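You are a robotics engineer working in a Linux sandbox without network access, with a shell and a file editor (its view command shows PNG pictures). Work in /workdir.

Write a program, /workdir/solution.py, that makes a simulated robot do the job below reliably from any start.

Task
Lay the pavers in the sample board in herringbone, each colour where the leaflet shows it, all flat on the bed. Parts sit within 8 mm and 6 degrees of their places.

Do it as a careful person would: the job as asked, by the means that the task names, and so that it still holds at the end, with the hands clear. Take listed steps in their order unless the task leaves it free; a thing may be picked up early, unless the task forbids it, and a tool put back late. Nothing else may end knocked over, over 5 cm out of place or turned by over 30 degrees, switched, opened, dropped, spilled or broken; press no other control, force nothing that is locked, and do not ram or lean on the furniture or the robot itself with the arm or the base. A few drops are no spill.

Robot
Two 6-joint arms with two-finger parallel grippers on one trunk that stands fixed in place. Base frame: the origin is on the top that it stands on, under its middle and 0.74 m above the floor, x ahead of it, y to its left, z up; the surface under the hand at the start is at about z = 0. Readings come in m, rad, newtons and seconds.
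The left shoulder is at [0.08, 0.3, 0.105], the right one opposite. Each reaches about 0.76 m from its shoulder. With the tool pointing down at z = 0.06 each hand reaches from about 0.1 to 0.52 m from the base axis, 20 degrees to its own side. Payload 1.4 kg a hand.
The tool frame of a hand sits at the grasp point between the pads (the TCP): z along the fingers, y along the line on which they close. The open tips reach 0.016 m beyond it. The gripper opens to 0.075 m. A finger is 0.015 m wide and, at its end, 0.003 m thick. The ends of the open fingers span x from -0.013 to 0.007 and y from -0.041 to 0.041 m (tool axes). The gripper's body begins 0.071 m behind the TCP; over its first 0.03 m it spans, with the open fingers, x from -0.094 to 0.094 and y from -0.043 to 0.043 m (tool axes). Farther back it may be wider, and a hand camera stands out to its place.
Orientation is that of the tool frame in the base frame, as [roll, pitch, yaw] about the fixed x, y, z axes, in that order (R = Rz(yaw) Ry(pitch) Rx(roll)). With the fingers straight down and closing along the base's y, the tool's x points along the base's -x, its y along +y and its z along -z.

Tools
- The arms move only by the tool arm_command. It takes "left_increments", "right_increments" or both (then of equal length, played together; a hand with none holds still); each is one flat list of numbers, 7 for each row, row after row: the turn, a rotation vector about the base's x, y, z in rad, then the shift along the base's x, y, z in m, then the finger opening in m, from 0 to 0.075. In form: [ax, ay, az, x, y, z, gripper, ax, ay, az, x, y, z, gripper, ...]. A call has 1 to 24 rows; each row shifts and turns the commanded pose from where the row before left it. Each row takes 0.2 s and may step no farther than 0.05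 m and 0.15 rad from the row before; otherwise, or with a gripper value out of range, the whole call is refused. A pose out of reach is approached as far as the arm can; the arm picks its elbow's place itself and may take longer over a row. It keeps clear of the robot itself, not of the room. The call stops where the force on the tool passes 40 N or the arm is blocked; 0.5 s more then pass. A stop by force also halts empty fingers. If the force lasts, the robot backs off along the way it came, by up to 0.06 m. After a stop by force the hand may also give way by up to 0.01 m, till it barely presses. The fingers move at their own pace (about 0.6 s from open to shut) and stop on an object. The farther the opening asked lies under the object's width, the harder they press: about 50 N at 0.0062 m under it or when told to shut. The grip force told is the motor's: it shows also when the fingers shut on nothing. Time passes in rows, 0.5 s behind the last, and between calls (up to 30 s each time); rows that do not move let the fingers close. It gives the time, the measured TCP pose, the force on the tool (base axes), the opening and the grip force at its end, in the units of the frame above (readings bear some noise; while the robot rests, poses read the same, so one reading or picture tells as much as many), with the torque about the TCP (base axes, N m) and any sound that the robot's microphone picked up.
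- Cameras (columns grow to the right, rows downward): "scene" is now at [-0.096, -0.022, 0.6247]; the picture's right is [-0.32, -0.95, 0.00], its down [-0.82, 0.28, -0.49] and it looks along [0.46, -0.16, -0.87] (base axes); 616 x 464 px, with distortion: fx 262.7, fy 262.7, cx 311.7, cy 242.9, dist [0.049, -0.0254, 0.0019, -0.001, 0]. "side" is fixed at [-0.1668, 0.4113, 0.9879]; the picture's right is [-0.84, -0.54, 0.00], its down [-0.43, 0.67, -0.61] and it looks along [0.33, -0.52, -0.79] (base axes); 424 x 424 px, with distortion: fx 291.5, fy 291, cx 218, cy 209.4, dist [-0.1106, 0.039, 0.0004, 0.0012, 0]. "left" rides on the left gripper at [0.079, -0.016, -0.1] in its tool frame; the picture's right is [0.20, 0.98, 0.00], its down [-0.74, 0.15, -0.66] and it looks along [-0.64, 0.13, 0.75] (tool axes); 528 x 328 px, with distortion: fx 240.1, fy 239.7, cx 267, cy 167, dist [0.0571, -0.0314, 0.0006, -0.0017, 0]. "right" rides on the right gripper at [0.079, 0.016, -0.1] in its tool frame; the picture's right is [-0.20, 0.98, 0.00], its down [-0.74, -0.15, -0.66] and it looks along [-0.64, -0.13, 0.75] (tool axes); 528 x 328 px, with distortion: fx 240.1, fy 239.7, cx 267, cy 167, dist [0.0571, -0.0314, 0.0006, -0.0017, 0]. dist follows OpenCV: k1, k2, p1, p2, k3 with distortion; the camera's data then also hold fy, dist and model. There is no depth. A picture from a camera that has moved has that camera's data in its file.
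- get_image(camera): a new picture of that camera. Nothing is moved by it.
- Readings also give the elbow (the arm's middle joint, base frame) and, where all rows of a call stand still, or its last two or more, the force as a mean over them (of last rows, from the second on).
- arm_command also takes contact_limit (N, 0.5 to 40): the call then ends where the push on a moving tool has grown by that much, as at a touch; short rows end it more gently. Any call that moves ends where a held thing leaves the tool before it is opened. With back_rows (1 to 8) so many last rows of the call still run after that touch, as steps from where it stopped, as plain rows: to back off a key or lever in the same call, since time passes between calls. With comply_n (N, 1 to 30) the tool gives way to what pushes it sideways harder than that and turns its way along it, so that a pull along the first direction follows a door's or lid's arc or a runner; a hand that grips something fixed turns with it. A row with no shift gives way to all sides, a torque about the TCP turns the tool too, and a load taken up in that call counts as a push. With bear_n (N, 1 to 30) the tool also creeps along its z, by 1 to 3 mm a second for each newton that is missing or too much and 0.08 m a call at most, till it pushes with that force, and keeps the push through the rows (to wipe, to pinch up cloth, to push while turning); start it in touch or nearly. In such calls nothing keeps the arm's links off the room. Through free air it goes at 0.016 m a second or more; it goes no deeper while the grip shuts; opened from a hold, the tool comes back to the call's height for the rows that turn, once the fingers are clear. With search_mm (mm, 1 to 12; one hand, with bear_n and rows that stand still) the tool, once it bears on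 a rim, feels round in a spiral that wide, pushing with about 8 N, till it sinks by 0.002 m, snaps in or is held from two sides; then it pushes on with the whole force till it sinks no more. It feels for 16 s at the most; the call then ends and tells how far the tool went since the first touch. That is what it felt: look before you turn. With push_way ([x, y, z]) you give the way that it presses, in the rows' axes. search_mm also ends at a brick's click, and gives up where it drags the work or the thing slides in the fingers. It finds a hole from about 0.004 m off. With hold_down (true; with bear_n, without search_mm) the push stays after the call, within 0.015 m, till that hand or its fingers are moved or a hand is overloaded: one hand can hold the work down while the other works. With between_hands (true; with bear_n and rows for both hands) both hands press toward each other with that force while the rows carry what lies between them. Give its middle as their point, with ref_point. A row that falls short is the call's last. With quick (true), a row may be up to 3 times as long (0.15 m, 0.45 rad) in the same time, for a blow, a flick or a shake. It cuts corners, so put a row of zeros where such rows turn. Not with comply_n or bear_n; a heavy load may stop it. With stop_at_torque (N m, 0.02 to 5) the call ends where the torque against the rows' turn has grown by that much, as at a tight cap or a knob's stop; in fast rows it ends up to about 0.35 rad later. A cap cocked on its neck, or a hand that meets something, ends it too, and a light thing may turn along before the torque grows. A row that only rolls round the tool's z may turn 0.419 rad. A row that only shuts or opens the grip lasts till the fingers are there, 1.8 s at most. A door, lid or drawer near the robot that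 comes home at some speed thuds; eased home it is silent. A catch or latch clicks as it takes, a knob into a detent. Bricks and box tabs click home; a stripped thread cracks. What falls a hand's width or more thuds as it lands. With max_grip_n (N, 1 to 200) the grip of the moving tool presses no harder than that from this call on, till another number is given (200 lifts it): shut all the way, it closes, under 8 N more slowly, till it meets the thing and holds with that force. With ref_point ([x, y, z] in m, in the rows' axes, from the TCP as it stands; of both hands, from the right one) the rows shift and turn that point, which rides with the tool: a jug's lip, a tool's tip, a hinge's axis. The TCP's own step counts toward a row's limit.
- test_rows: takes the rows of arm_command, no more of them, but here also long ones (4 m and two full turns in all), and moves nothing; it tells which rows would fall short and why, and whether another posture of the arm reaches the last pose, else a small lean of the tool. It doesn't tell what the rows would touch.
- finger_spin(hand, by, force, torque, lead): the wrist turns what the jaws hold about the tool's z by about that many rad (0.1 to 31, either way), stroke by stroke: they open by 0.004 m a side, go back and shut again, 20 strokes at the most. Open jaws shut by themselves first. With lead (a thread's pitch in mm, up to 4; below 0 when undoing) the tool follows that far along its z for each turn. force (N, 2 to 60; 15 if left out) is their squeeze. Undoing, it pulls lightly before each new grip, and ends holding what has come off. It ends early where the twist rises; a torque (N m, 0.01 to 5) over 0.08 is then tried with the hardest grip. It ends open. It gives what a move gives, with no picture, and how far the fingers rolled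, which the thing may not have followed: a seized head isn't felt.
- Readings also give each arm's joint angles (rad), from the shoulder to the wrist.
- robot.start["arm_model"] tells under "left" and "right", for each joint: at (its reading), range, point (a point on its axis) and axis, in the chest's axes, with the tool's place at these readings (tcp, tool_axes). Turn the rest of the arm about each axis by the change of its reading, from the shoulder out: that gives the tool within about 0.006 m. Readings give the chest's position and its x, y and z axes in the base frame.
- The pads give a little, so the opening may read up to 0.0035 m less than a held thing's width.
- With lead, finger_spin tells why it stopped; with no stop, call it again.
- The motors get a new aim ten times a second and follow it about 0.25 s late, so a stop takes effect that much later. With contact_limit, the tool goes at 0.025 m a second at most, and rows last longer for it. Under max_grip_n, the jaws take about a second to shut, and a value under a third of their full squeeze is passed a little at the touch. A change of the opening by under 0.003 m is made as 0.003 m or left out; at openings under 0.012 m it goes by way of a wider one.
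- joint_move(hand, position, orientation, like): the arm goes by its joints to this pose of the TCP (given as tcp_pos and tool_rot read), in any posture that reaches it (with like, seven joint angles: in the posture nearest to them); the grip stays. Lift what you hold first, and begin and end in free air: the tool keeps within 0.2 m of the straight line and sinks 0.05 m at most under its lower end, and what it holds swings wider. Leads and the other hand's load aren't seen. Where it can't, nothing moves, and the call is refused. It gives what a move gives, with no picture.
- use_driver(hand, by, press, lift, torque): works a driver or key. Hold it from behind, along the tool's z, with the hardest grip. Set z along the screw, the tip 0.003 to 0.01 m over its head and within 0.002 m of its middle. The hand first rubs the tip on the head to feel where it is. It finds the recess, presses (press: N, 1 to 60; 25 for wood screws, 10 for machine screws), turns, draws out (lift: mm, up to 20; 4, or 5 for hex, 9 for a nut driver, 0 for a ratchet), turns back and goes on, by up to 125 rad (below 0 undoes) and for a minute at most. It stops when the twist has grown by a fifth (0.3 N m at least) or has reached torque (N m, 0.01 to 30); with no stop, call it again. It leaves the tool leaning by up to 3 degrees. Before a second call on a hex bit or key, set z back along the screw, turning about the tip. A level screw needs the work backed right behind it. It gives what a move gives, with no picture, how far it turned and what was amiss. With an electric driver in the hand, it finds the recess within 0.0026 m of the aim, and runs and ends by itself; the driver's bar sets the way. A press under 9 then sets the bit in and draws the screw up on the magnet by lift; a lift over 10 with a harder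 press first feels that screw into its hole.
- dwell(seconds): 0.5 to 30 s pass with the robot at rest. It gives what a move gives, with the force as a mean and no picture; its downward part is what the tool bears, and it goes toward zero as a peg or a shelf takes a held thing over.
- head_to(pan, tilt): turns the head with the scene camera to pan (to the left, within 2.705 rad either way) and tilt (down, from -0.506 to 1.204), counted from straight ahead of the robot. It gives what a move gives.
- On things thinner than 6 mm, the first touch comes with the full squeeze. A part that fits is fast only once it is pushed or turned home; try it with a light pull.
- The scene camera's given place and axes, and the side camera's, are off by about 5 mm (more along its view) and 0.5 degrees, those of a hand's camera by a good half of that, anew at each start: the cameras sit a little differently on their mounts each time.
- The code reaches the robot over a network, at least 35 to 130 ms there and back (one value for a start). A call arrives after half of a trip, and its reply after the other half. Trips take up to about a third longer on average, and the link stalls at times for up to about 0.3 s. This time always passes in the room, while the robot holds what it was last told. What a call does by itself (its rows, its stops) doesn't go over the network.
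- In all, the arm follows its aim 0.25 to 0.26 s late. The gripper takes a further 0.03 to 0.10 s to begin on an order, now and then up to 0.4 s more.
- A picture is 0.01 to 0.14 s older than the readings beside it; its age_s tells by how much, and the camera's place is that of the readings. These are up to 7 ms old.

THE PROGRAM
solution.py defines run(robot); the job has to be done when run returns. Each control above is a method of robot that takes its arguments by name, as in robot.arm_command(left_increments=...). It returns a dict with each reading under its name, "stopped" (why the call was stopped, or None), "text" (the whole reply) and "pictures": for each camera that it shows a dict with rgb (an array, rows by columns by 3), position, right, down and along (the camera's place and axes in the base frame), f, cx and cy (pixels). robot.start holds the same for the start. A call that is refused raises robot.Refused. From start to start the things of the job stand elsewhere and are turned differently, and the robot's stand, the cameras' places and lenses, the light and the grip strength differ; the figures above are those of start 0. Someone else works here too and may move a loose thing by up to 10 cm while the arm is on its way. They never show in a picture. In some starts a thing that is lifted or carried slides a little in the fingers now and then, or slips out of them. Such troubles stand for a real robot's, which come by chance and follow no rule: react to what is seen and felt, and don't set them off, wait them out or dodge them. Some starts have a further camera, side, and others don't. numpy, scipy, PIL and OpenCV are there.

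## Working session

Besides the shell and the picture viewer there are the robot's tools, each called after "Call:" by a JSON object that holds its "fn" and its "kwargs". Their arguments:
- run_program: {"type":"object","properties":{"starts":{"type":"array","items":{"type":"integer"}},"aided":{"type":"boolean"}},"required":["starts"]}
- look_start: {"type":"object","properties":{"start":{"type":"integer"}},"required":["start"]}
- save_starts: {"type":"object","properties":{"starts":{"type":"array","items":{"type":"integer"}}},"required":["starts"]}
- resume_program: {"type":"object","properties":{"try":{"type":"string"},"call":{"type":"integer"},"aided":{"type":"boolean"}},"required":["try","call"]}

Start 0 reads:
clock: 0.0
left_tcp_pos: [0.3968, 0.2948, 0.1164]
left_tool_rot: [-3.131, -0.014, -3.135]
left_contact_force: [-0.7, 0.3, 0.6]
left_torque: [0.0, 0.04, 0.0]
left_opening: 0.075
left_finger_force: 0.0
left_joint angles: [0.009, 0.44, 0.0, 1.323, 1.393, 1.56, 0.016]
left_elbow: [0.192, 0.299, 0.344]
right_tcp_pos: [0.1864, -0.6297, 0.1191]
right_tool_rot: [-3.138, -0.007, 3.124]
right_contact_force: [-0.1, -1.0, 0.0]
right_torque: [-0.01, -0.01, 0.01]
right_opening: 0.075
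right_finger_force: 0.0
right_joint angles: [-1.091, 0.387, 0.0, 1.386, 1.368, 1.58, -1.073]
right_elbow: [0.115, -0.406, 0.3488]
chest position: [-0.0001, -0.0003, 0.1049]
chest axes: [[1.0, 0.0, 0.0], [0.0, 1.0, 0.0], [0.0, 0.0, 1.0]]
head pan, tilt: [-0.332, 1.058]
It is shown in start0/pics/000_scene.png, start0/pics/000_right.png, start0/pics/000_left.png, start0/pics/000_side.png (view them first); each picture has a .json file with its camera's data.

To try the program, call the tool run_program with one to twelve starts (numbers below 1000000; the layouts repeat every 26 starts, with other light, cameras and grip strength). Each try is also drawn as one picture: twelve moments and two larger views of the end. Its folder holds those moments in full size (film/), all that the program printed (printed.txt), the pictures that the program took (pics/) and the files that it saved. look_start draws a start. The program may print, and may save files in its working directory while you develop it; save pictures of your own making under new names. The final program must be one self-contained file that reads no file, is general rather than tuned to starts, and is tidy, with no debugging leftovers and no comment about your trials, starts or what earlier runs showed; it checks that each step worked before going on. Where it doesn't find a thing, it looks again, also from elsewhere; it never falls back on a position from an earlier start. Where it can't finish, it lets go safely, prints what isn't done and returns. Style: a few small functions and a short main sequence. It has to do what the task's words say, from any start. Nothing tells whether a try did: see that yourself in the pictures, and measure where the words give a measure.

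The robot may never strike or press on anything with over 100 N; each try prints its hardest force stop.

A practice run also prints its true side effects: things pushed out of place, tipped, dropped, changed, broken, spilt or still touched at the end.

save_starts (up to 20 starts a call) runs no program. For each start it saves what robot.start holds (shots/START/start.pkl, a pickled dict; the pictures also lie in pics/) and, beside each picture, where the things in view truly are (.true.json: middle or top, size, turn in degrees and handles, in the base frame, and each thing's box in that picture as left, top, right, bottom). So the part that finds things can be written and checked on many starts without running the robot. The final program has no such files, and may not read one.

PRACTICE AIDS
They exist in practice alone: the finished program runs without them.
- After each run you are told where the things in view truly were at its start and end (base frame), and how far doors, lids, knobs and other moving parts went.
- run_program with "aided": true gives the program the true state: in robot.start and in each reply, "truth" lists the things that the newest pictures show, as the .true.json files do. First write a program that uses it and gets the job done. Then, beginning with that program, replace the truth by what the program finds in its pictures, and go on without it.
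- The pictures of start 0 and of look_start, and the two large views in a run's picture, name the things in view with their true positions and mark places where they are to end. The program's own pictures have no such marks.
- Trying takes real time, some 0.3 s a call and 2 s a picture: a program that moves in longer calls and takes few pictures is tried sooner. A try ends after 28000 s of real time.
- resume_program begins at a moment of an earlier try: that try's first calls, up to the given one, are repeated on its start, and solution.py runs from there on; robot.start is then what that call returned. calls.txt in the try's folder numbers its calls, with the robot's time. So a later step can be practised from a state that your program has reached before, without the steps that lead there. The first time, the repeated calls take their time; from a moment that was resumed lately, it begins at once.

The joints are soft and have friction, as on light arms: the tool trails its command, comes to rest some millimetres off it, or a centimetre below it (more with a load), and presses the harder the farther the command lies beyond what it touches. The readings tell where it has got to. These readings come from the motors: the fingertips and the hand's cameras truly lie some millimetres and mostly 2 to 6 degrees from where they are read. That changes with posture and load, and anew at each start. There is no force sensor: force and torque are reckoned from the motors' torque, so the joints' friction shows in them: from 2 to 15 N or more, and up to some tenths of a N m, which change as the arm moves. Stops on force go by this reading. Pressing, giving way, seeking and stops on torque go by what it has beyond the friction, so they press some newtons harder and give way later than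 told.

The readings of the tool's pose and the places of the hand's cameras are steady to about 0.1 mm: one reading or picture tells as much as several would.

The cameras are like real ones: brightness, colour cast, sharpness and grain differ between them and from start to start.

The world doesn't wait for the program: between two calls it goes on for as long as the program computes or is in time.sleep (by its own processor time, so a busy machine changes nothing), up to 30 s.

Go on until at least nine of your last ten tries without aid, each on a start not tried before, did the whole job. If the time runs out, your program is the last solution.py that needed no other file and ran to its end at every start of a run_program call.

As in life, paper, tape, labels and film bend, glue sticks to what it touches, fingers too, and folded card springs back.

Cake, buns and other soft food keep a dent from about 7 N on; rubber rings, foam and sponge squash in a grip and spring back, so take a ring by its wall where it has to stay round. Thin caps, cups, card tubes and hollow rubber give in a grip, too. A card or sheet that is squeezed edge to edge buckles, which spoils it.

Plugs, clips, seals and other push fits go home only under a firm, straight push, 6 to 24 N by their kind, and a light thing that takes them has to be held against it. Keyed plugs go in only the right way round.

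```bash
cd /workdir; ls -laR . | head -50; cat start0/pics/*.json; nproc; python3 -c "import cv2, scipy, numpy; print(cv2.__version__, scipy.__version__, numpy.__version__)"
```

```text
.:
total 16
drwxr-xr-x  4 agent agent 4096 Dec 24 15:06 .
drwxr-xr-x 22 root  root  4096 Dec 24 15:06 ..
drwxr-xr-x  2 agent agent 4096 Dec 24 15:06 pics
drwxr-xr-x  3 agent agent 4096 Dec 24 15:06 start0

./pics:
total 8
drwxr-xr-x 2 agent agent 4096 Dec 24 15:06 .
drwxr-xr-x 4 agent agent 4096 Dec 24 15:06 ..

./start0:
total 12
drwxr-xr-x 3 agent agent 4096 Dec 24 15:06 .
drwxr-xr-x 4 agent agent 4096 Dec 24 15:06 ..
drwxr-xr-x 2 agent agent 4096 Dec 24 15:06 pics

./start0/pics:
total 1168
drwxr-xr-x 2 agent agent   4096 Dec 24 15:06 .
drwxr-xr-x 3 agent agent   4096 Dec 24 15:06 ..
-rw-r--r-- 1 agent agent    278 Jan  1  1970 000_left.json
-rw-r--r-- 1 agent agent 228129 Jan  1  1970 000_left.png
-rw-r--r-- 1 agent agent    279 Jan  1  1970 000_right.json
-rw-r--r-- 1 agent agent 225147 Jan  1  1970 000_right.png
-rw-r--r-- 1 agent agent    274 Jan  1  1970 000_scene.json
-rw-r--r-- 1 agent agent 437344 Jan  1  1970 000_scene.png
-rw-r--r-- 1 agent agent    277 Jan  1  1970 000_side.json
-rw-r--r-- 1 agent agent 276975 Jan  1  1970 000_side.png
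{"position": [0.3189, 0.2795, 0.2189], "right": [-0.2098, 0.9777, -0.0081], "down": [0.7466, 0.1656, 0.6443], "along": [0.6314, 0.1292, -0.7646], "f": 240.1, "cx": 267.0, "cy": 167.0, "fy": 239.7, "dist": [0.0571, -0.0314, 0.0006, -0.0017, 0], "model": "radial", "age_s": 0.046}{"position": [0.1088, -0.6121, 0.2192], "right": [0.2197, 0.9755, -0.0067], "down": [0.741, -0.1624, 0.6516], "along": [0.6345, -0.1481, -0.7586], "f": 240.1, "cx": 267.0, "cy": 167.0, "fy": 239.7, "dist": [0.0571, -0.0314, 0.0006, -0.0017, 0], "model": "radial", "age_s": 0.035}{"position": [-0.096, -0.022, 0.6247], "right": [-0.3249, -0.9457, 0.0], "down": [-0.824, 0.2831, -0.4908], "along": [0.4642, -0.1595, -0.8713], "f": 262.7, "cx": 311.7, "cy": 242.9, "fy": 262.7, "dist": [0.049, -0.0254, 0.0019, -0.001, 0], "model": "radial", "age_s": 0.03}{"position": [-0.1668, 0.4113, 0.9879], "right": [-0.8415, -0.5402, 0.0], "down": [-0.4271, 0.6653, -0.6123], "along": [0.3308, -0.5152, -0.7906], "f": 291.5, "cx": 218.0, "cy": 209.4, "fy": 291.0, "dist": [-0.1106, 0.039, 0.0004, 0.0012, 0], "model": "radial", "age_s": 0.051}2
4.12.0 1.16.1 2.3.5
```

View /workdir/start0/pics/000_scene.png

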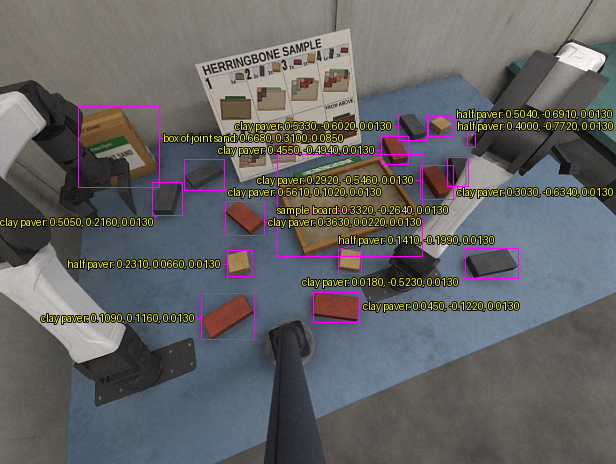

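View /workdir/start0/pics/000_right.png

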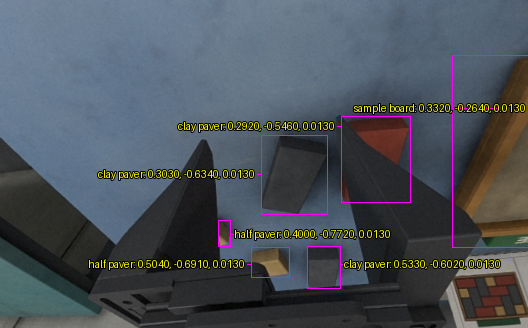

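View /workdir/start0/pics/000_left.png

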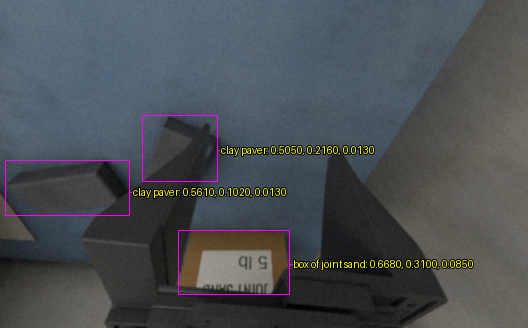

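View /workdir/start0/pics/000_side.png

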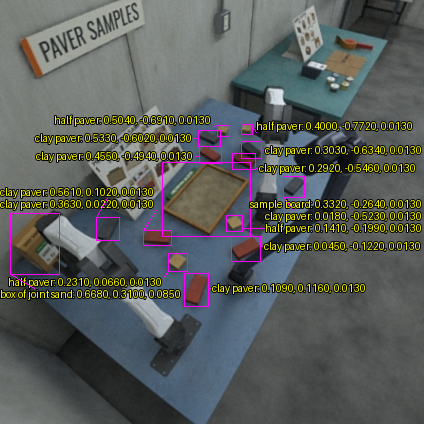

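Call:
{"fn": "save_starts", "kwargs": {"starts": [0,1,2,3,4,5,6,7,8,9,10,11,12,13,14,15,16,17,18,19]}}

```text
shots/0: start.pkl, pics/000_scene.true.json, pics/000_right.true.json, pics/000_left.true.json, pics/000_side.true.json
shots/1: start.pkl, pics/000_scene.true.json, pics/000_right.true.json, pics/000_left.true.json, pics/000_side.true.json
shots/2: start.pkl, pics/000_scene.true.json, pics/000_right.true.json, pics/000_left.true.json, pics/000_side.true.json
shots/3: start.pkl, pics/000_scene.true.json, pics/000_right.true.json, pics/000_left.true.json, pics/000_side.true.json
shots/4: start.pkl, pics/000_scene.true.json, pics/000_right.true.json, pics/000_left.true.json, pics/000_side.true.json
shots/5: start.pkl, pics/000_scene.true.json, pics/000_right.true.json, pics/000_left.true.json, pics/000_side.true.json
shots/6: start.pkl, pics/000_scene.true.json, pics/000_right.true.json, pics/000_left.true.json, pics/000_side.true.json
shots/7: start.pkl, pics/000_scene.true.json, pics/000_right.true.json, pics/000_left.true.json, pics/000_side.true.json
shots/8: start.pkl, pics/000_scene.true.json, pics/000_right.true.json, pics/000_left.true.json, pics/000_side.true.json
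shots/9: start.pkl, pics/000_scene.true.json, pics/000_right.true.json, pics/000_left.true.json, pics/000_side.true.json
shots/10: start.pkl, pics/000_scene.true.json, pics/000_right.true.json, pics/000_left.true.json, pics/000_side.true.json
shots/11: start.pkl, pics/000_scene.true.json, pics/000_right.true.json, pics/000_left.true.json, pics/000_side.true.json
shots/12: start.pkl, pics/000_scene.true.json, pics/000_right.true.json, pics/000_left.true.json, pics/000_side.true.json
shots/13: start.pkl, pics/000_scene.true.json, pics/000_right.true.json, pics/000_left.true.json, pics/000_side.true.json
shots/14: start.pkl, pics/000_scene.true.json, pics/000_right.true.json, pics/000_left.true.json, pics/000_side.true.json
shots/15: start.pkl, pics/000_scene.true.json, pics/000_right.true.json, pics/000_left.true.json, pics/000_side.true.json
shots/16: start.pkl, pics/000_scene.true.json, pics/000_right.true.json, pics/000_left.true.json, pics/000_side.true.json
shots/17: start.pkl, pics/000_scene.true.json, pics/000_right.true.json, pics/000_left.true.json, pics/000_side.true.json
shots/18: start.pkl, pics/000_scene.true.json, pics/000_right.true.json, pics/000_left.true.json, pics/000_side.true.json
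shots/19: start.pkl, pics/000_scene.true.json, pics/000_right.true.json, pics/000_left.true.json, pics/000_side.true.json
```

Call:
{"fn": "save_starts", "kwargs": {"starts": [20,21,22,23,24,25,26,27,28,29,30,31,32,33,34,35,36,37,38,39]}}

```text
shots/20: start.pkl, pics/000_scene.true.json, pics/000_right.true.json, pics/000_left.true.json, pics/000_side.true.json
shots/21: start.pkl, pics/000_scene.true.json, pics/000_right.true.json, pics/000_left.true.json, pics/000_side.true.json
shots/22: start.pkl, pics/000_scene.true.json, pics/000_right.true.json, pics/000_left.true.json, pics/000_side.true.json
shots/23: start.pkl, pics/000_scene.true.json, pics/000_right.true.json, pics/000_left.true.json, pics/000_side.true.json
shots/24: start.pkl, pics/000_scene.true.json, pics/000_right.true.json, pics/000_left.true.json, pics/000_side.true.json
shots/25: start.pkl, pics/000_scene.true.json, pics/000_right.true.json, pics/000_left.true.json, pics/000_side.true.json
shots/26: start.pkl, pics/000_scene.true.json, pics/000_right.true.json, pics/000_left.true.json, pics/000_side.true.json
shots/27: start.pkl, pics/000_scene.true.json, pics/000_right.true.json, pics/000_left.true.json, pics/000_side.true.json
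shots/28: start.pkl, pics/000_scene.true.json, pics/000_right.true.json, pics/000_left.true.json, pics/000_side.true.json
shots/29: start.pkl, pics/000_scene.true.json, pics/000_right.true.json, pics/000_left.true.json, pics/000_side.true.json
shots/30: start.pkl, pics/000_scene.true.json, pics/000_right.true.json, pics/000_left.true.json, pics/000_side.true.json
shots/31: start.pkl, pics/000_scene.true.json, pics/000_right.true.json, pics/000_left.true.json, pics/000_side.true.json
shots/32: start.pkl, pics/000_scene.true.json, pics/000_right.true.json, pics/000_left.true.json, pics/000_side.true.json
shots/33: start.pkl, pics/000_scene.true.json, pics/000_right.true.json, pics/000_left.true.json, pics/000_side.true.json
shots/34: start.pkl, pics/000_scene.true.json, pics/000_right.true.json, pics/000_left.true.json, pics/000_side.true.json
shots/35: start.pkl, pics/000_scene.true.json, pics/000_right.true.json, pics/000_left.true.json, pics/000_side.true.json
shots/36: start.pkl, pics/000_scene.true.json, pics/000_right.true.json, pics/000_left.true.json, pics/000_side.true.json
shots/37: start.pkl, pics/000_scene.true.json, pics/000_right.true.json, pics/000_left.true.json, pics/000_side.true.json
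shots/38: start.pkl, pics/000_scene.true.json, pics/000_right.true.json, pics/000_left.true.json, pics/000_side.true.json
shots/39: start.pkl, pics/000_scene.true.json, pics/000_right.true.json, pics/000_left.true.json, pics/000_side.true.json
```

```bash
cd /workdir; ls -R shots/0; cat shots/0/pics/000_scene.true.json; python3 -c "
import pickle
d=pickle.load(open('shots/0/start.pkl','rb'))
for k,v in d.items():
    if k=='pictures':
        for c,p in v.items(): print(c,{a:(b.shape if a=='rgb' else b) for a,b in p.items()})
    else: print(k,repr(v))
"
```

```text
shots/0:
pics
start.pkl

shots/0/pics:
000_left.json
000_left.png
000_left.true.json
000_right.json
000_right.png
000_right.true.json
000_scene.json
000_scene.png
000_scene.true.json
000_side.json
000_side.png
000_side.true.json
{"time_s": 0.0, "things": [{"name": "sample board", "centre": [0.332, -0.264, 0.013], "size": [0.338, 0.267, 0.026], "yaw": -89.0, "tilt": 0, "foot_top_z": [0.0, 0.026], "box": [277, 154, 422, 256]}, {"name": "clay paver", "centre": [0.109, 0.116, 0.013], "size": [0.102, 0.05, 0.025], "yaw": -75.0, "tilt": 0, "foot_top_z": [0.0, 0.025], "box": [201, 293, 254, 339]}, {"name": "clay paver", "centre": [0.292, -0.546, 0.013], "size": [0.102, 0.05, 0.025], "yaw": -3.0, "tilt": 0, "foot_top_z": [0.0, 0.025], "box": [420, 165, 453, 199]}, {"name": "clay paver", "centre": [0.363, 0.022, 0.013], "size": [0.102, 0.05, 0.025], "yaw": 29.0, "tilt": 0, "foot_top_z": [0.0, 0.025], "box": [225, 201, 264, 235]}, {"name": "clay paver", "centre": [0.455, -0.494, 0.013], "size": [0.102, 0.05, 0.025], "yaw": -8.0, "tilt": 0, "foot_top_z": [0.0, 0.025], "box": [381, 136, 408, 164]}, {"name": "clay paver", "centre": [0.045, -0.122, 0.013], "size": [0.102, 0.05, 0.025], "yaw": -117.0, "tilt": 0, "foot_top_z":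 [0.0, 0.025], "box": [313, 292, 359, 322]}, {"name": "clay paver", "centre": [0.018, -0.523, 0.013], "size": [0.102, 0.05, 0.025], "yaw": 82.0, "tilt": 0, "foot_top_z": [0.0, 0.025], "box": [465, 248, 518, 278]}, {"name": "clay paver", "centre": [0.561, 0.102, 0.013], "size": [0.102, 0.05, 0.025], "yaw": 111.0, "tilt": 0, "foot_top_z": [0.0, 0.025], "box": [184, 159, 224, 190]}, {"name": "clay paver", "centre": [0.303, -0.634, 0.013], "size": [0.102, 0.05, 0.025], "yaw": -22.0, "tilt": 0, "foot_top_z": [0.0, 0.025], "box": [447, 157, 468, 186]}, {"name": "clay paver", "centre": [0.505, 0.216, 0.013], "size": [0.102, 0.05, 0.025], "yaw": 162.0, "tilt": 0, "foot_top_z": [0.0, 0.025], "box": [152, 182, 182, 215]}, {"name": "clay paver", "centre": [0.533, -0.602, 0.013], "size": [0.102, 0.05, 0.025], "yaw": 177.0, "tilt": 0, "foot_top_z": [0.0, 0.025], "box": [398, 113, 427, 140]}, {"name": "half paver", "centre": [0.141, -0.199, 0.013], "size": [0.05, 0.05, 0.025], "yaw": 62.0, "tilt": 0, "foot_top_z": [0.0, 0.025], "box": [338, 249, 361, 273]}, {"name": "half paver", "centre": [0.4, -0.772, 0.013], "size": [0.05, 0.05, 0.025], "yaw": -75.0, "tilt": 0, "foot_top_z": [0.0, 0.025], "box": [467, 133, 475, 147]}, {"name": "half paver", "centre": [0.231, 0.066, 0.013], "size": [0.05, 0.05, 0.025], "yaw": 87.0, "tilt": 0, "foot_top_z": [0.0, 0.025], "box": [227, 250, 252, 276]}, {"name": "half paver", "centre": [0.504, -0.691, 0.013], "size": [0.05, 0.05, 0.025], "yaw": 14.0, "tilt": 0, "foot_top_z": [0.0, 0.025], "box": [428, 116, 452, 136]}, {"name": "box of joint sand", "centre": [0.668, 0.31, 0.085], "size": [0.14, 0.08, 0.17], "yaw": -81.0, "tilt": 0, "foot_top_z": [0.0, 0.17], "box": [78, 106, 159, 187]}]}stopped None
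text 'clock: 0.0\nleft_tcp_pos: [0.3968, 0.2948, 0.1164]\nleft_tool_rot: [-3.131, -0.014, -3.135]\nleft_contact_force: [-0.7, 0.3, 0.6]\nleft_torque: [0.0, 0.04, 0.0]\nleft_opening: 0.075\nleft_finger_force: 0.0\nleft_joint angles: [0.009, 0.44, 0.0, 1.323, 1.393, 1.56, 0.016]\nleft_elbow: [0.192, 0.299, 0.344]\nright_tcp_pos: [0.1864, -0.6297, 0.1191]\nright_tool_rot: [-3.138, -0.007, 3.124]\nright_contact_force: [-0.1, -1.0, 0.0]\nright_torque: [-0.01, -0.01, 0.01]\nright_opening: 0.075\nright_finger_force: 0.0\nright_joint angles: [-1.091, 0.387, 0.0, 1.386, 1.368, 1.58, -1.073]\nright_elbow: [0.115, -0.406, 0.3488]\nchest position: [-0.0001, -0.0003, 0.1049]\nchest axes: [[1.0, 0.0, 0.0], [0.0, 1.0, 0.0], [0.0, 0.0, 1.0]]\nhead pan, tilt: [-0.332, 1.058]'
clock 0.0
left_tcp_pos [0.3968, 0.2948, 0.1164]
left_tool_rot [-3.131, -0.014, -3.135]
left_contact_force [-0.7, 0.3, 0.6]
left_torque [0.0, 0.04, 0.0]
left_opening 0.075
left_finger_force 0.0
left_joint angles [0.009, 0.44, 0.0, 1.323, 1.393, 1.56, 0.016]
left_elbow [0.192, 0.299, 0.344]
right_tcp_pos [0.1864, -0.6297, 0.1191]
right_tool_rot [-3.138, -0.007, 3.124]
right_contact_force [-0.1, -1.0, 0.0]
right_torque [-0.01, -0.01, 0.01]
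right_opening 0.075
right_finger_force 0.0
right_joint angles [-1.091, 0.387, 0.0, 1.386, 1.368, 1.58, -1.073]
right_elbow [0.115, -0.406, 0.3488]
chest position [-0.0001, -0.0003, 0.1049]
chest axes [[1.0, 0.0, 0.0], [0.0, 1.0, 0.0], [0.0, 0.0, 1.0]]
head pan, tilt [-0.332, 1.058]
scene {'position': array([-0.096 , -0.022 ,  0.6247]), 'right': array([-0.3249, -0.9457,  0.    ]), 'down': array([-0.824 ,  0.2831, -0.4908]), 'along': array([ 0.4642, -0.1595, -0.8713]), 'f': 262.7, 'cx': 311.7, 'cy': 242.9, 'fy': 262.7, 'dist': array([ 0.049 , -0.0254,  0.0019, -0.001 ,  0.    ]), 'model': 'radial', 'age_s': 0.03, 'rgb': (464, 616, 3)}
right {'position': array([ 0.1088, -0.6121,  0.2192]), 'right': array([ 0.2197,  0.9755, -0.0067]), 'down': array([ 0.741 , -0.1624,  0.6516]), 'along': array([ 0.6345, -0.1481, -0.7586]), 'f': 240.1, 'cx': 267.0, 'cy': 167.0, 'fy': 239.7, 'dist': array([ 0.0571, -0.0314,  0.0006, -0.0017,  0.    ]), 'model': 'radial', 'age_s': 0.035, 'rgb': (328, 528, 3)}
left {'position': array([0.3189, 0.2795, 0.2189]), 'right': array([-0.2098,  0.9777, -0.0081]), 'down': array([0.7466, 0.1656, 0.6443]), 'along': array([ 0.6314,  0.1292, -0.7646]), 'f': 240.1, 'cx': 267.0, 'cy': 167.0, 'fy': 239.7, 'dist': array([ 0.0571, -0.0314,  0.0006, -0.0017,  0.    ]), 'model': 'radial', 'age_s': 0.046, 'rgb': (328, 528, 3)}
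side {'position': array([-0.1668,  0.4113,  0.9879]), 'right': array([-0.8415, -0.5402,  0.    ]), 'down': array([-0.4271,  0.6653, -0.6123]), 'along': array([ 0.3308, -0.5152, -0.7906]), 'f': 291.5, 'cx': 218.0, 'cy': 209.4, 'fy': 291.0, 'dist': array([-0.1106,  0.039 ,  0.0004,  0.0012,  0.    ]), 'model': 'radial', 'age_s': 0.051, 'rgb': (424, 424, 3)}
arm_model {'left': {'at': [0.00873, 0.43912, 0.0, 1.32366, 1.39277, 1.5605, 0.01518], 'range': [[-2.58309, 3.01942], [-1.53589, 2.05949], [0.0, 0.0], [0.03491, 3.05433], [-1.53589, 1.53589], [0.03491, 3.10669], [-2.05949, 2.05949]], 'point': [[0.06, 0.3, -0.0409], [0.08, 0.2998, 0.0], [0.08, 0.2998, 0.0], [0.1922, 0.2988, 0.239], [0.4442, 0.2966, 0.2511], [0.4826, 0.2963, 0.1766], [0.4427, 0.2963, 0.1418]], 'axis': [[0.0, 0.0, -1.0], [0.0088, 1.0, 0.0], [0.0, 0.0, 0.0], [0.0088, 1.0, 0.0], [0.0088, 1.0, 0.0], [0.9999, -0.0088, -0.014], [0.0141, 0.0102, 0.9999]], 'slides': [False, False, False, False, False, False, False], 'tcp': [0.3968, 0.2947, 0.0115], 'tool_axes': [[-0.9999, -0.0065, 0.0141], [-0.0066, 0.9999, -0.0101], [-0.0141, -0.0102, -0.9999]]}, 'right': {'at': [-1.09083, 0.38781, 0.0, 1.38527, 1.36869, 1.57952, -1.07285], 'range': [[-2.58309, 3.01942], [-1.53589, 2.05949], [0.0, 0.0], [0.03491, 3.05433], [-1.53589, 1.53589], [0.03491, 3.10669], [-2.05949, 2.05949]], 'point': [[0.06, -0.3, -0.0409], [0.0693, -0.3177, 0.0], [0.0693, -0.3177, 0.0], [0.1154, -0.4063, 0.2444], [0.2317, -0.6299, 0.254], [0.25, -0.6649, 0.18], [0.2314, -0.63, 0.1447]], 'axis': [[0.0, 0.0, 1.0], [0.887, 0.4617, 0.0], [0.0, 0.0, 0.0], [0.887, 0.4617, 0.0], [0.887, 0.4617, 0.0], [-0.4617, 0.887, 0.0002], [-0.0079, -0.0039, -1.0]], 'slides': [False, False, False, False, False, False, False], 'tcp': [0.1864, -0.6297, 0.014], 'tool_axes': [[-0.9998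, 0.018, 0.0078], [0.0179, 0.9998, -0.0041], [-0.0079, -0.0039, -1.0]]}}
```

```bash
cd /workdir; mkdir -p dev; cat > dev/mont.py <<'E'
import cv2,sys,numpy as np
def mont(files,out,cols=3,scale=1.0,labels=None):
    ims=[]
    for i,f in enumerate(files):
        im=cv2.imread(f) if isinstance(f,str) else f.copy()
        im=cv2.resize(im,None,fx=scale,fy=scale,interpolation=cv2.INTER_CUBIC if scale>1 else cv2.INTER_AREA)
        lab=labels[i] if labels else (f[-30:] if isinstance(f,str) else str(i))
        cv2.putText(im,str(lab),(4,16),0,0.5,(0,255,255),1)
        ims.append(im)
    H=max(i.shape[0] for i in ims);W=max(i.shape[1] for i in ims)
    rows=(len(ims)+cols-1)//cols
    M=np.zeros((rows*H,cols*W,3),np.uint8)
    for i,im in enumerate(ims):
        M[(i//cols)*H:(i//cols)*H+im.shape[0],(i%cols)*W:(i%cols)*W+im.shape[1]]=im
    cv2.imwrite(out,M)
if __name__=='__main__':
    mont(sys.argv[4:],sys.argv[1],int(sys.argv[2]),float(sys.argv[3]))
E
python3 dev/mont.py /tmp/a.png 3 1 shots/{0,1,2,3,4,5,6,7,8}/pics/000_scene.png
python3 dev/mont.py /tmp/b.png 3 1 shots/{9,10,11,12,13,14,15,16,17}/pics/000_scene.png
python3 dev/mont.py /tmp/c.png 3 1 shots/{18,19,20,21,22,23,24,25,26}/pics/000_scene.png
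python3 -c "
import cv2
im=cv2.imread('shots/0/pics/000_scene.png')[20:280,170:450]
cv2.imwrite('/tmp/d.png',cv2.resize(im,None,fx=4,fy=4,interpolation=cv2.INTER_CUBIC))"
```

```text
(no output)
```

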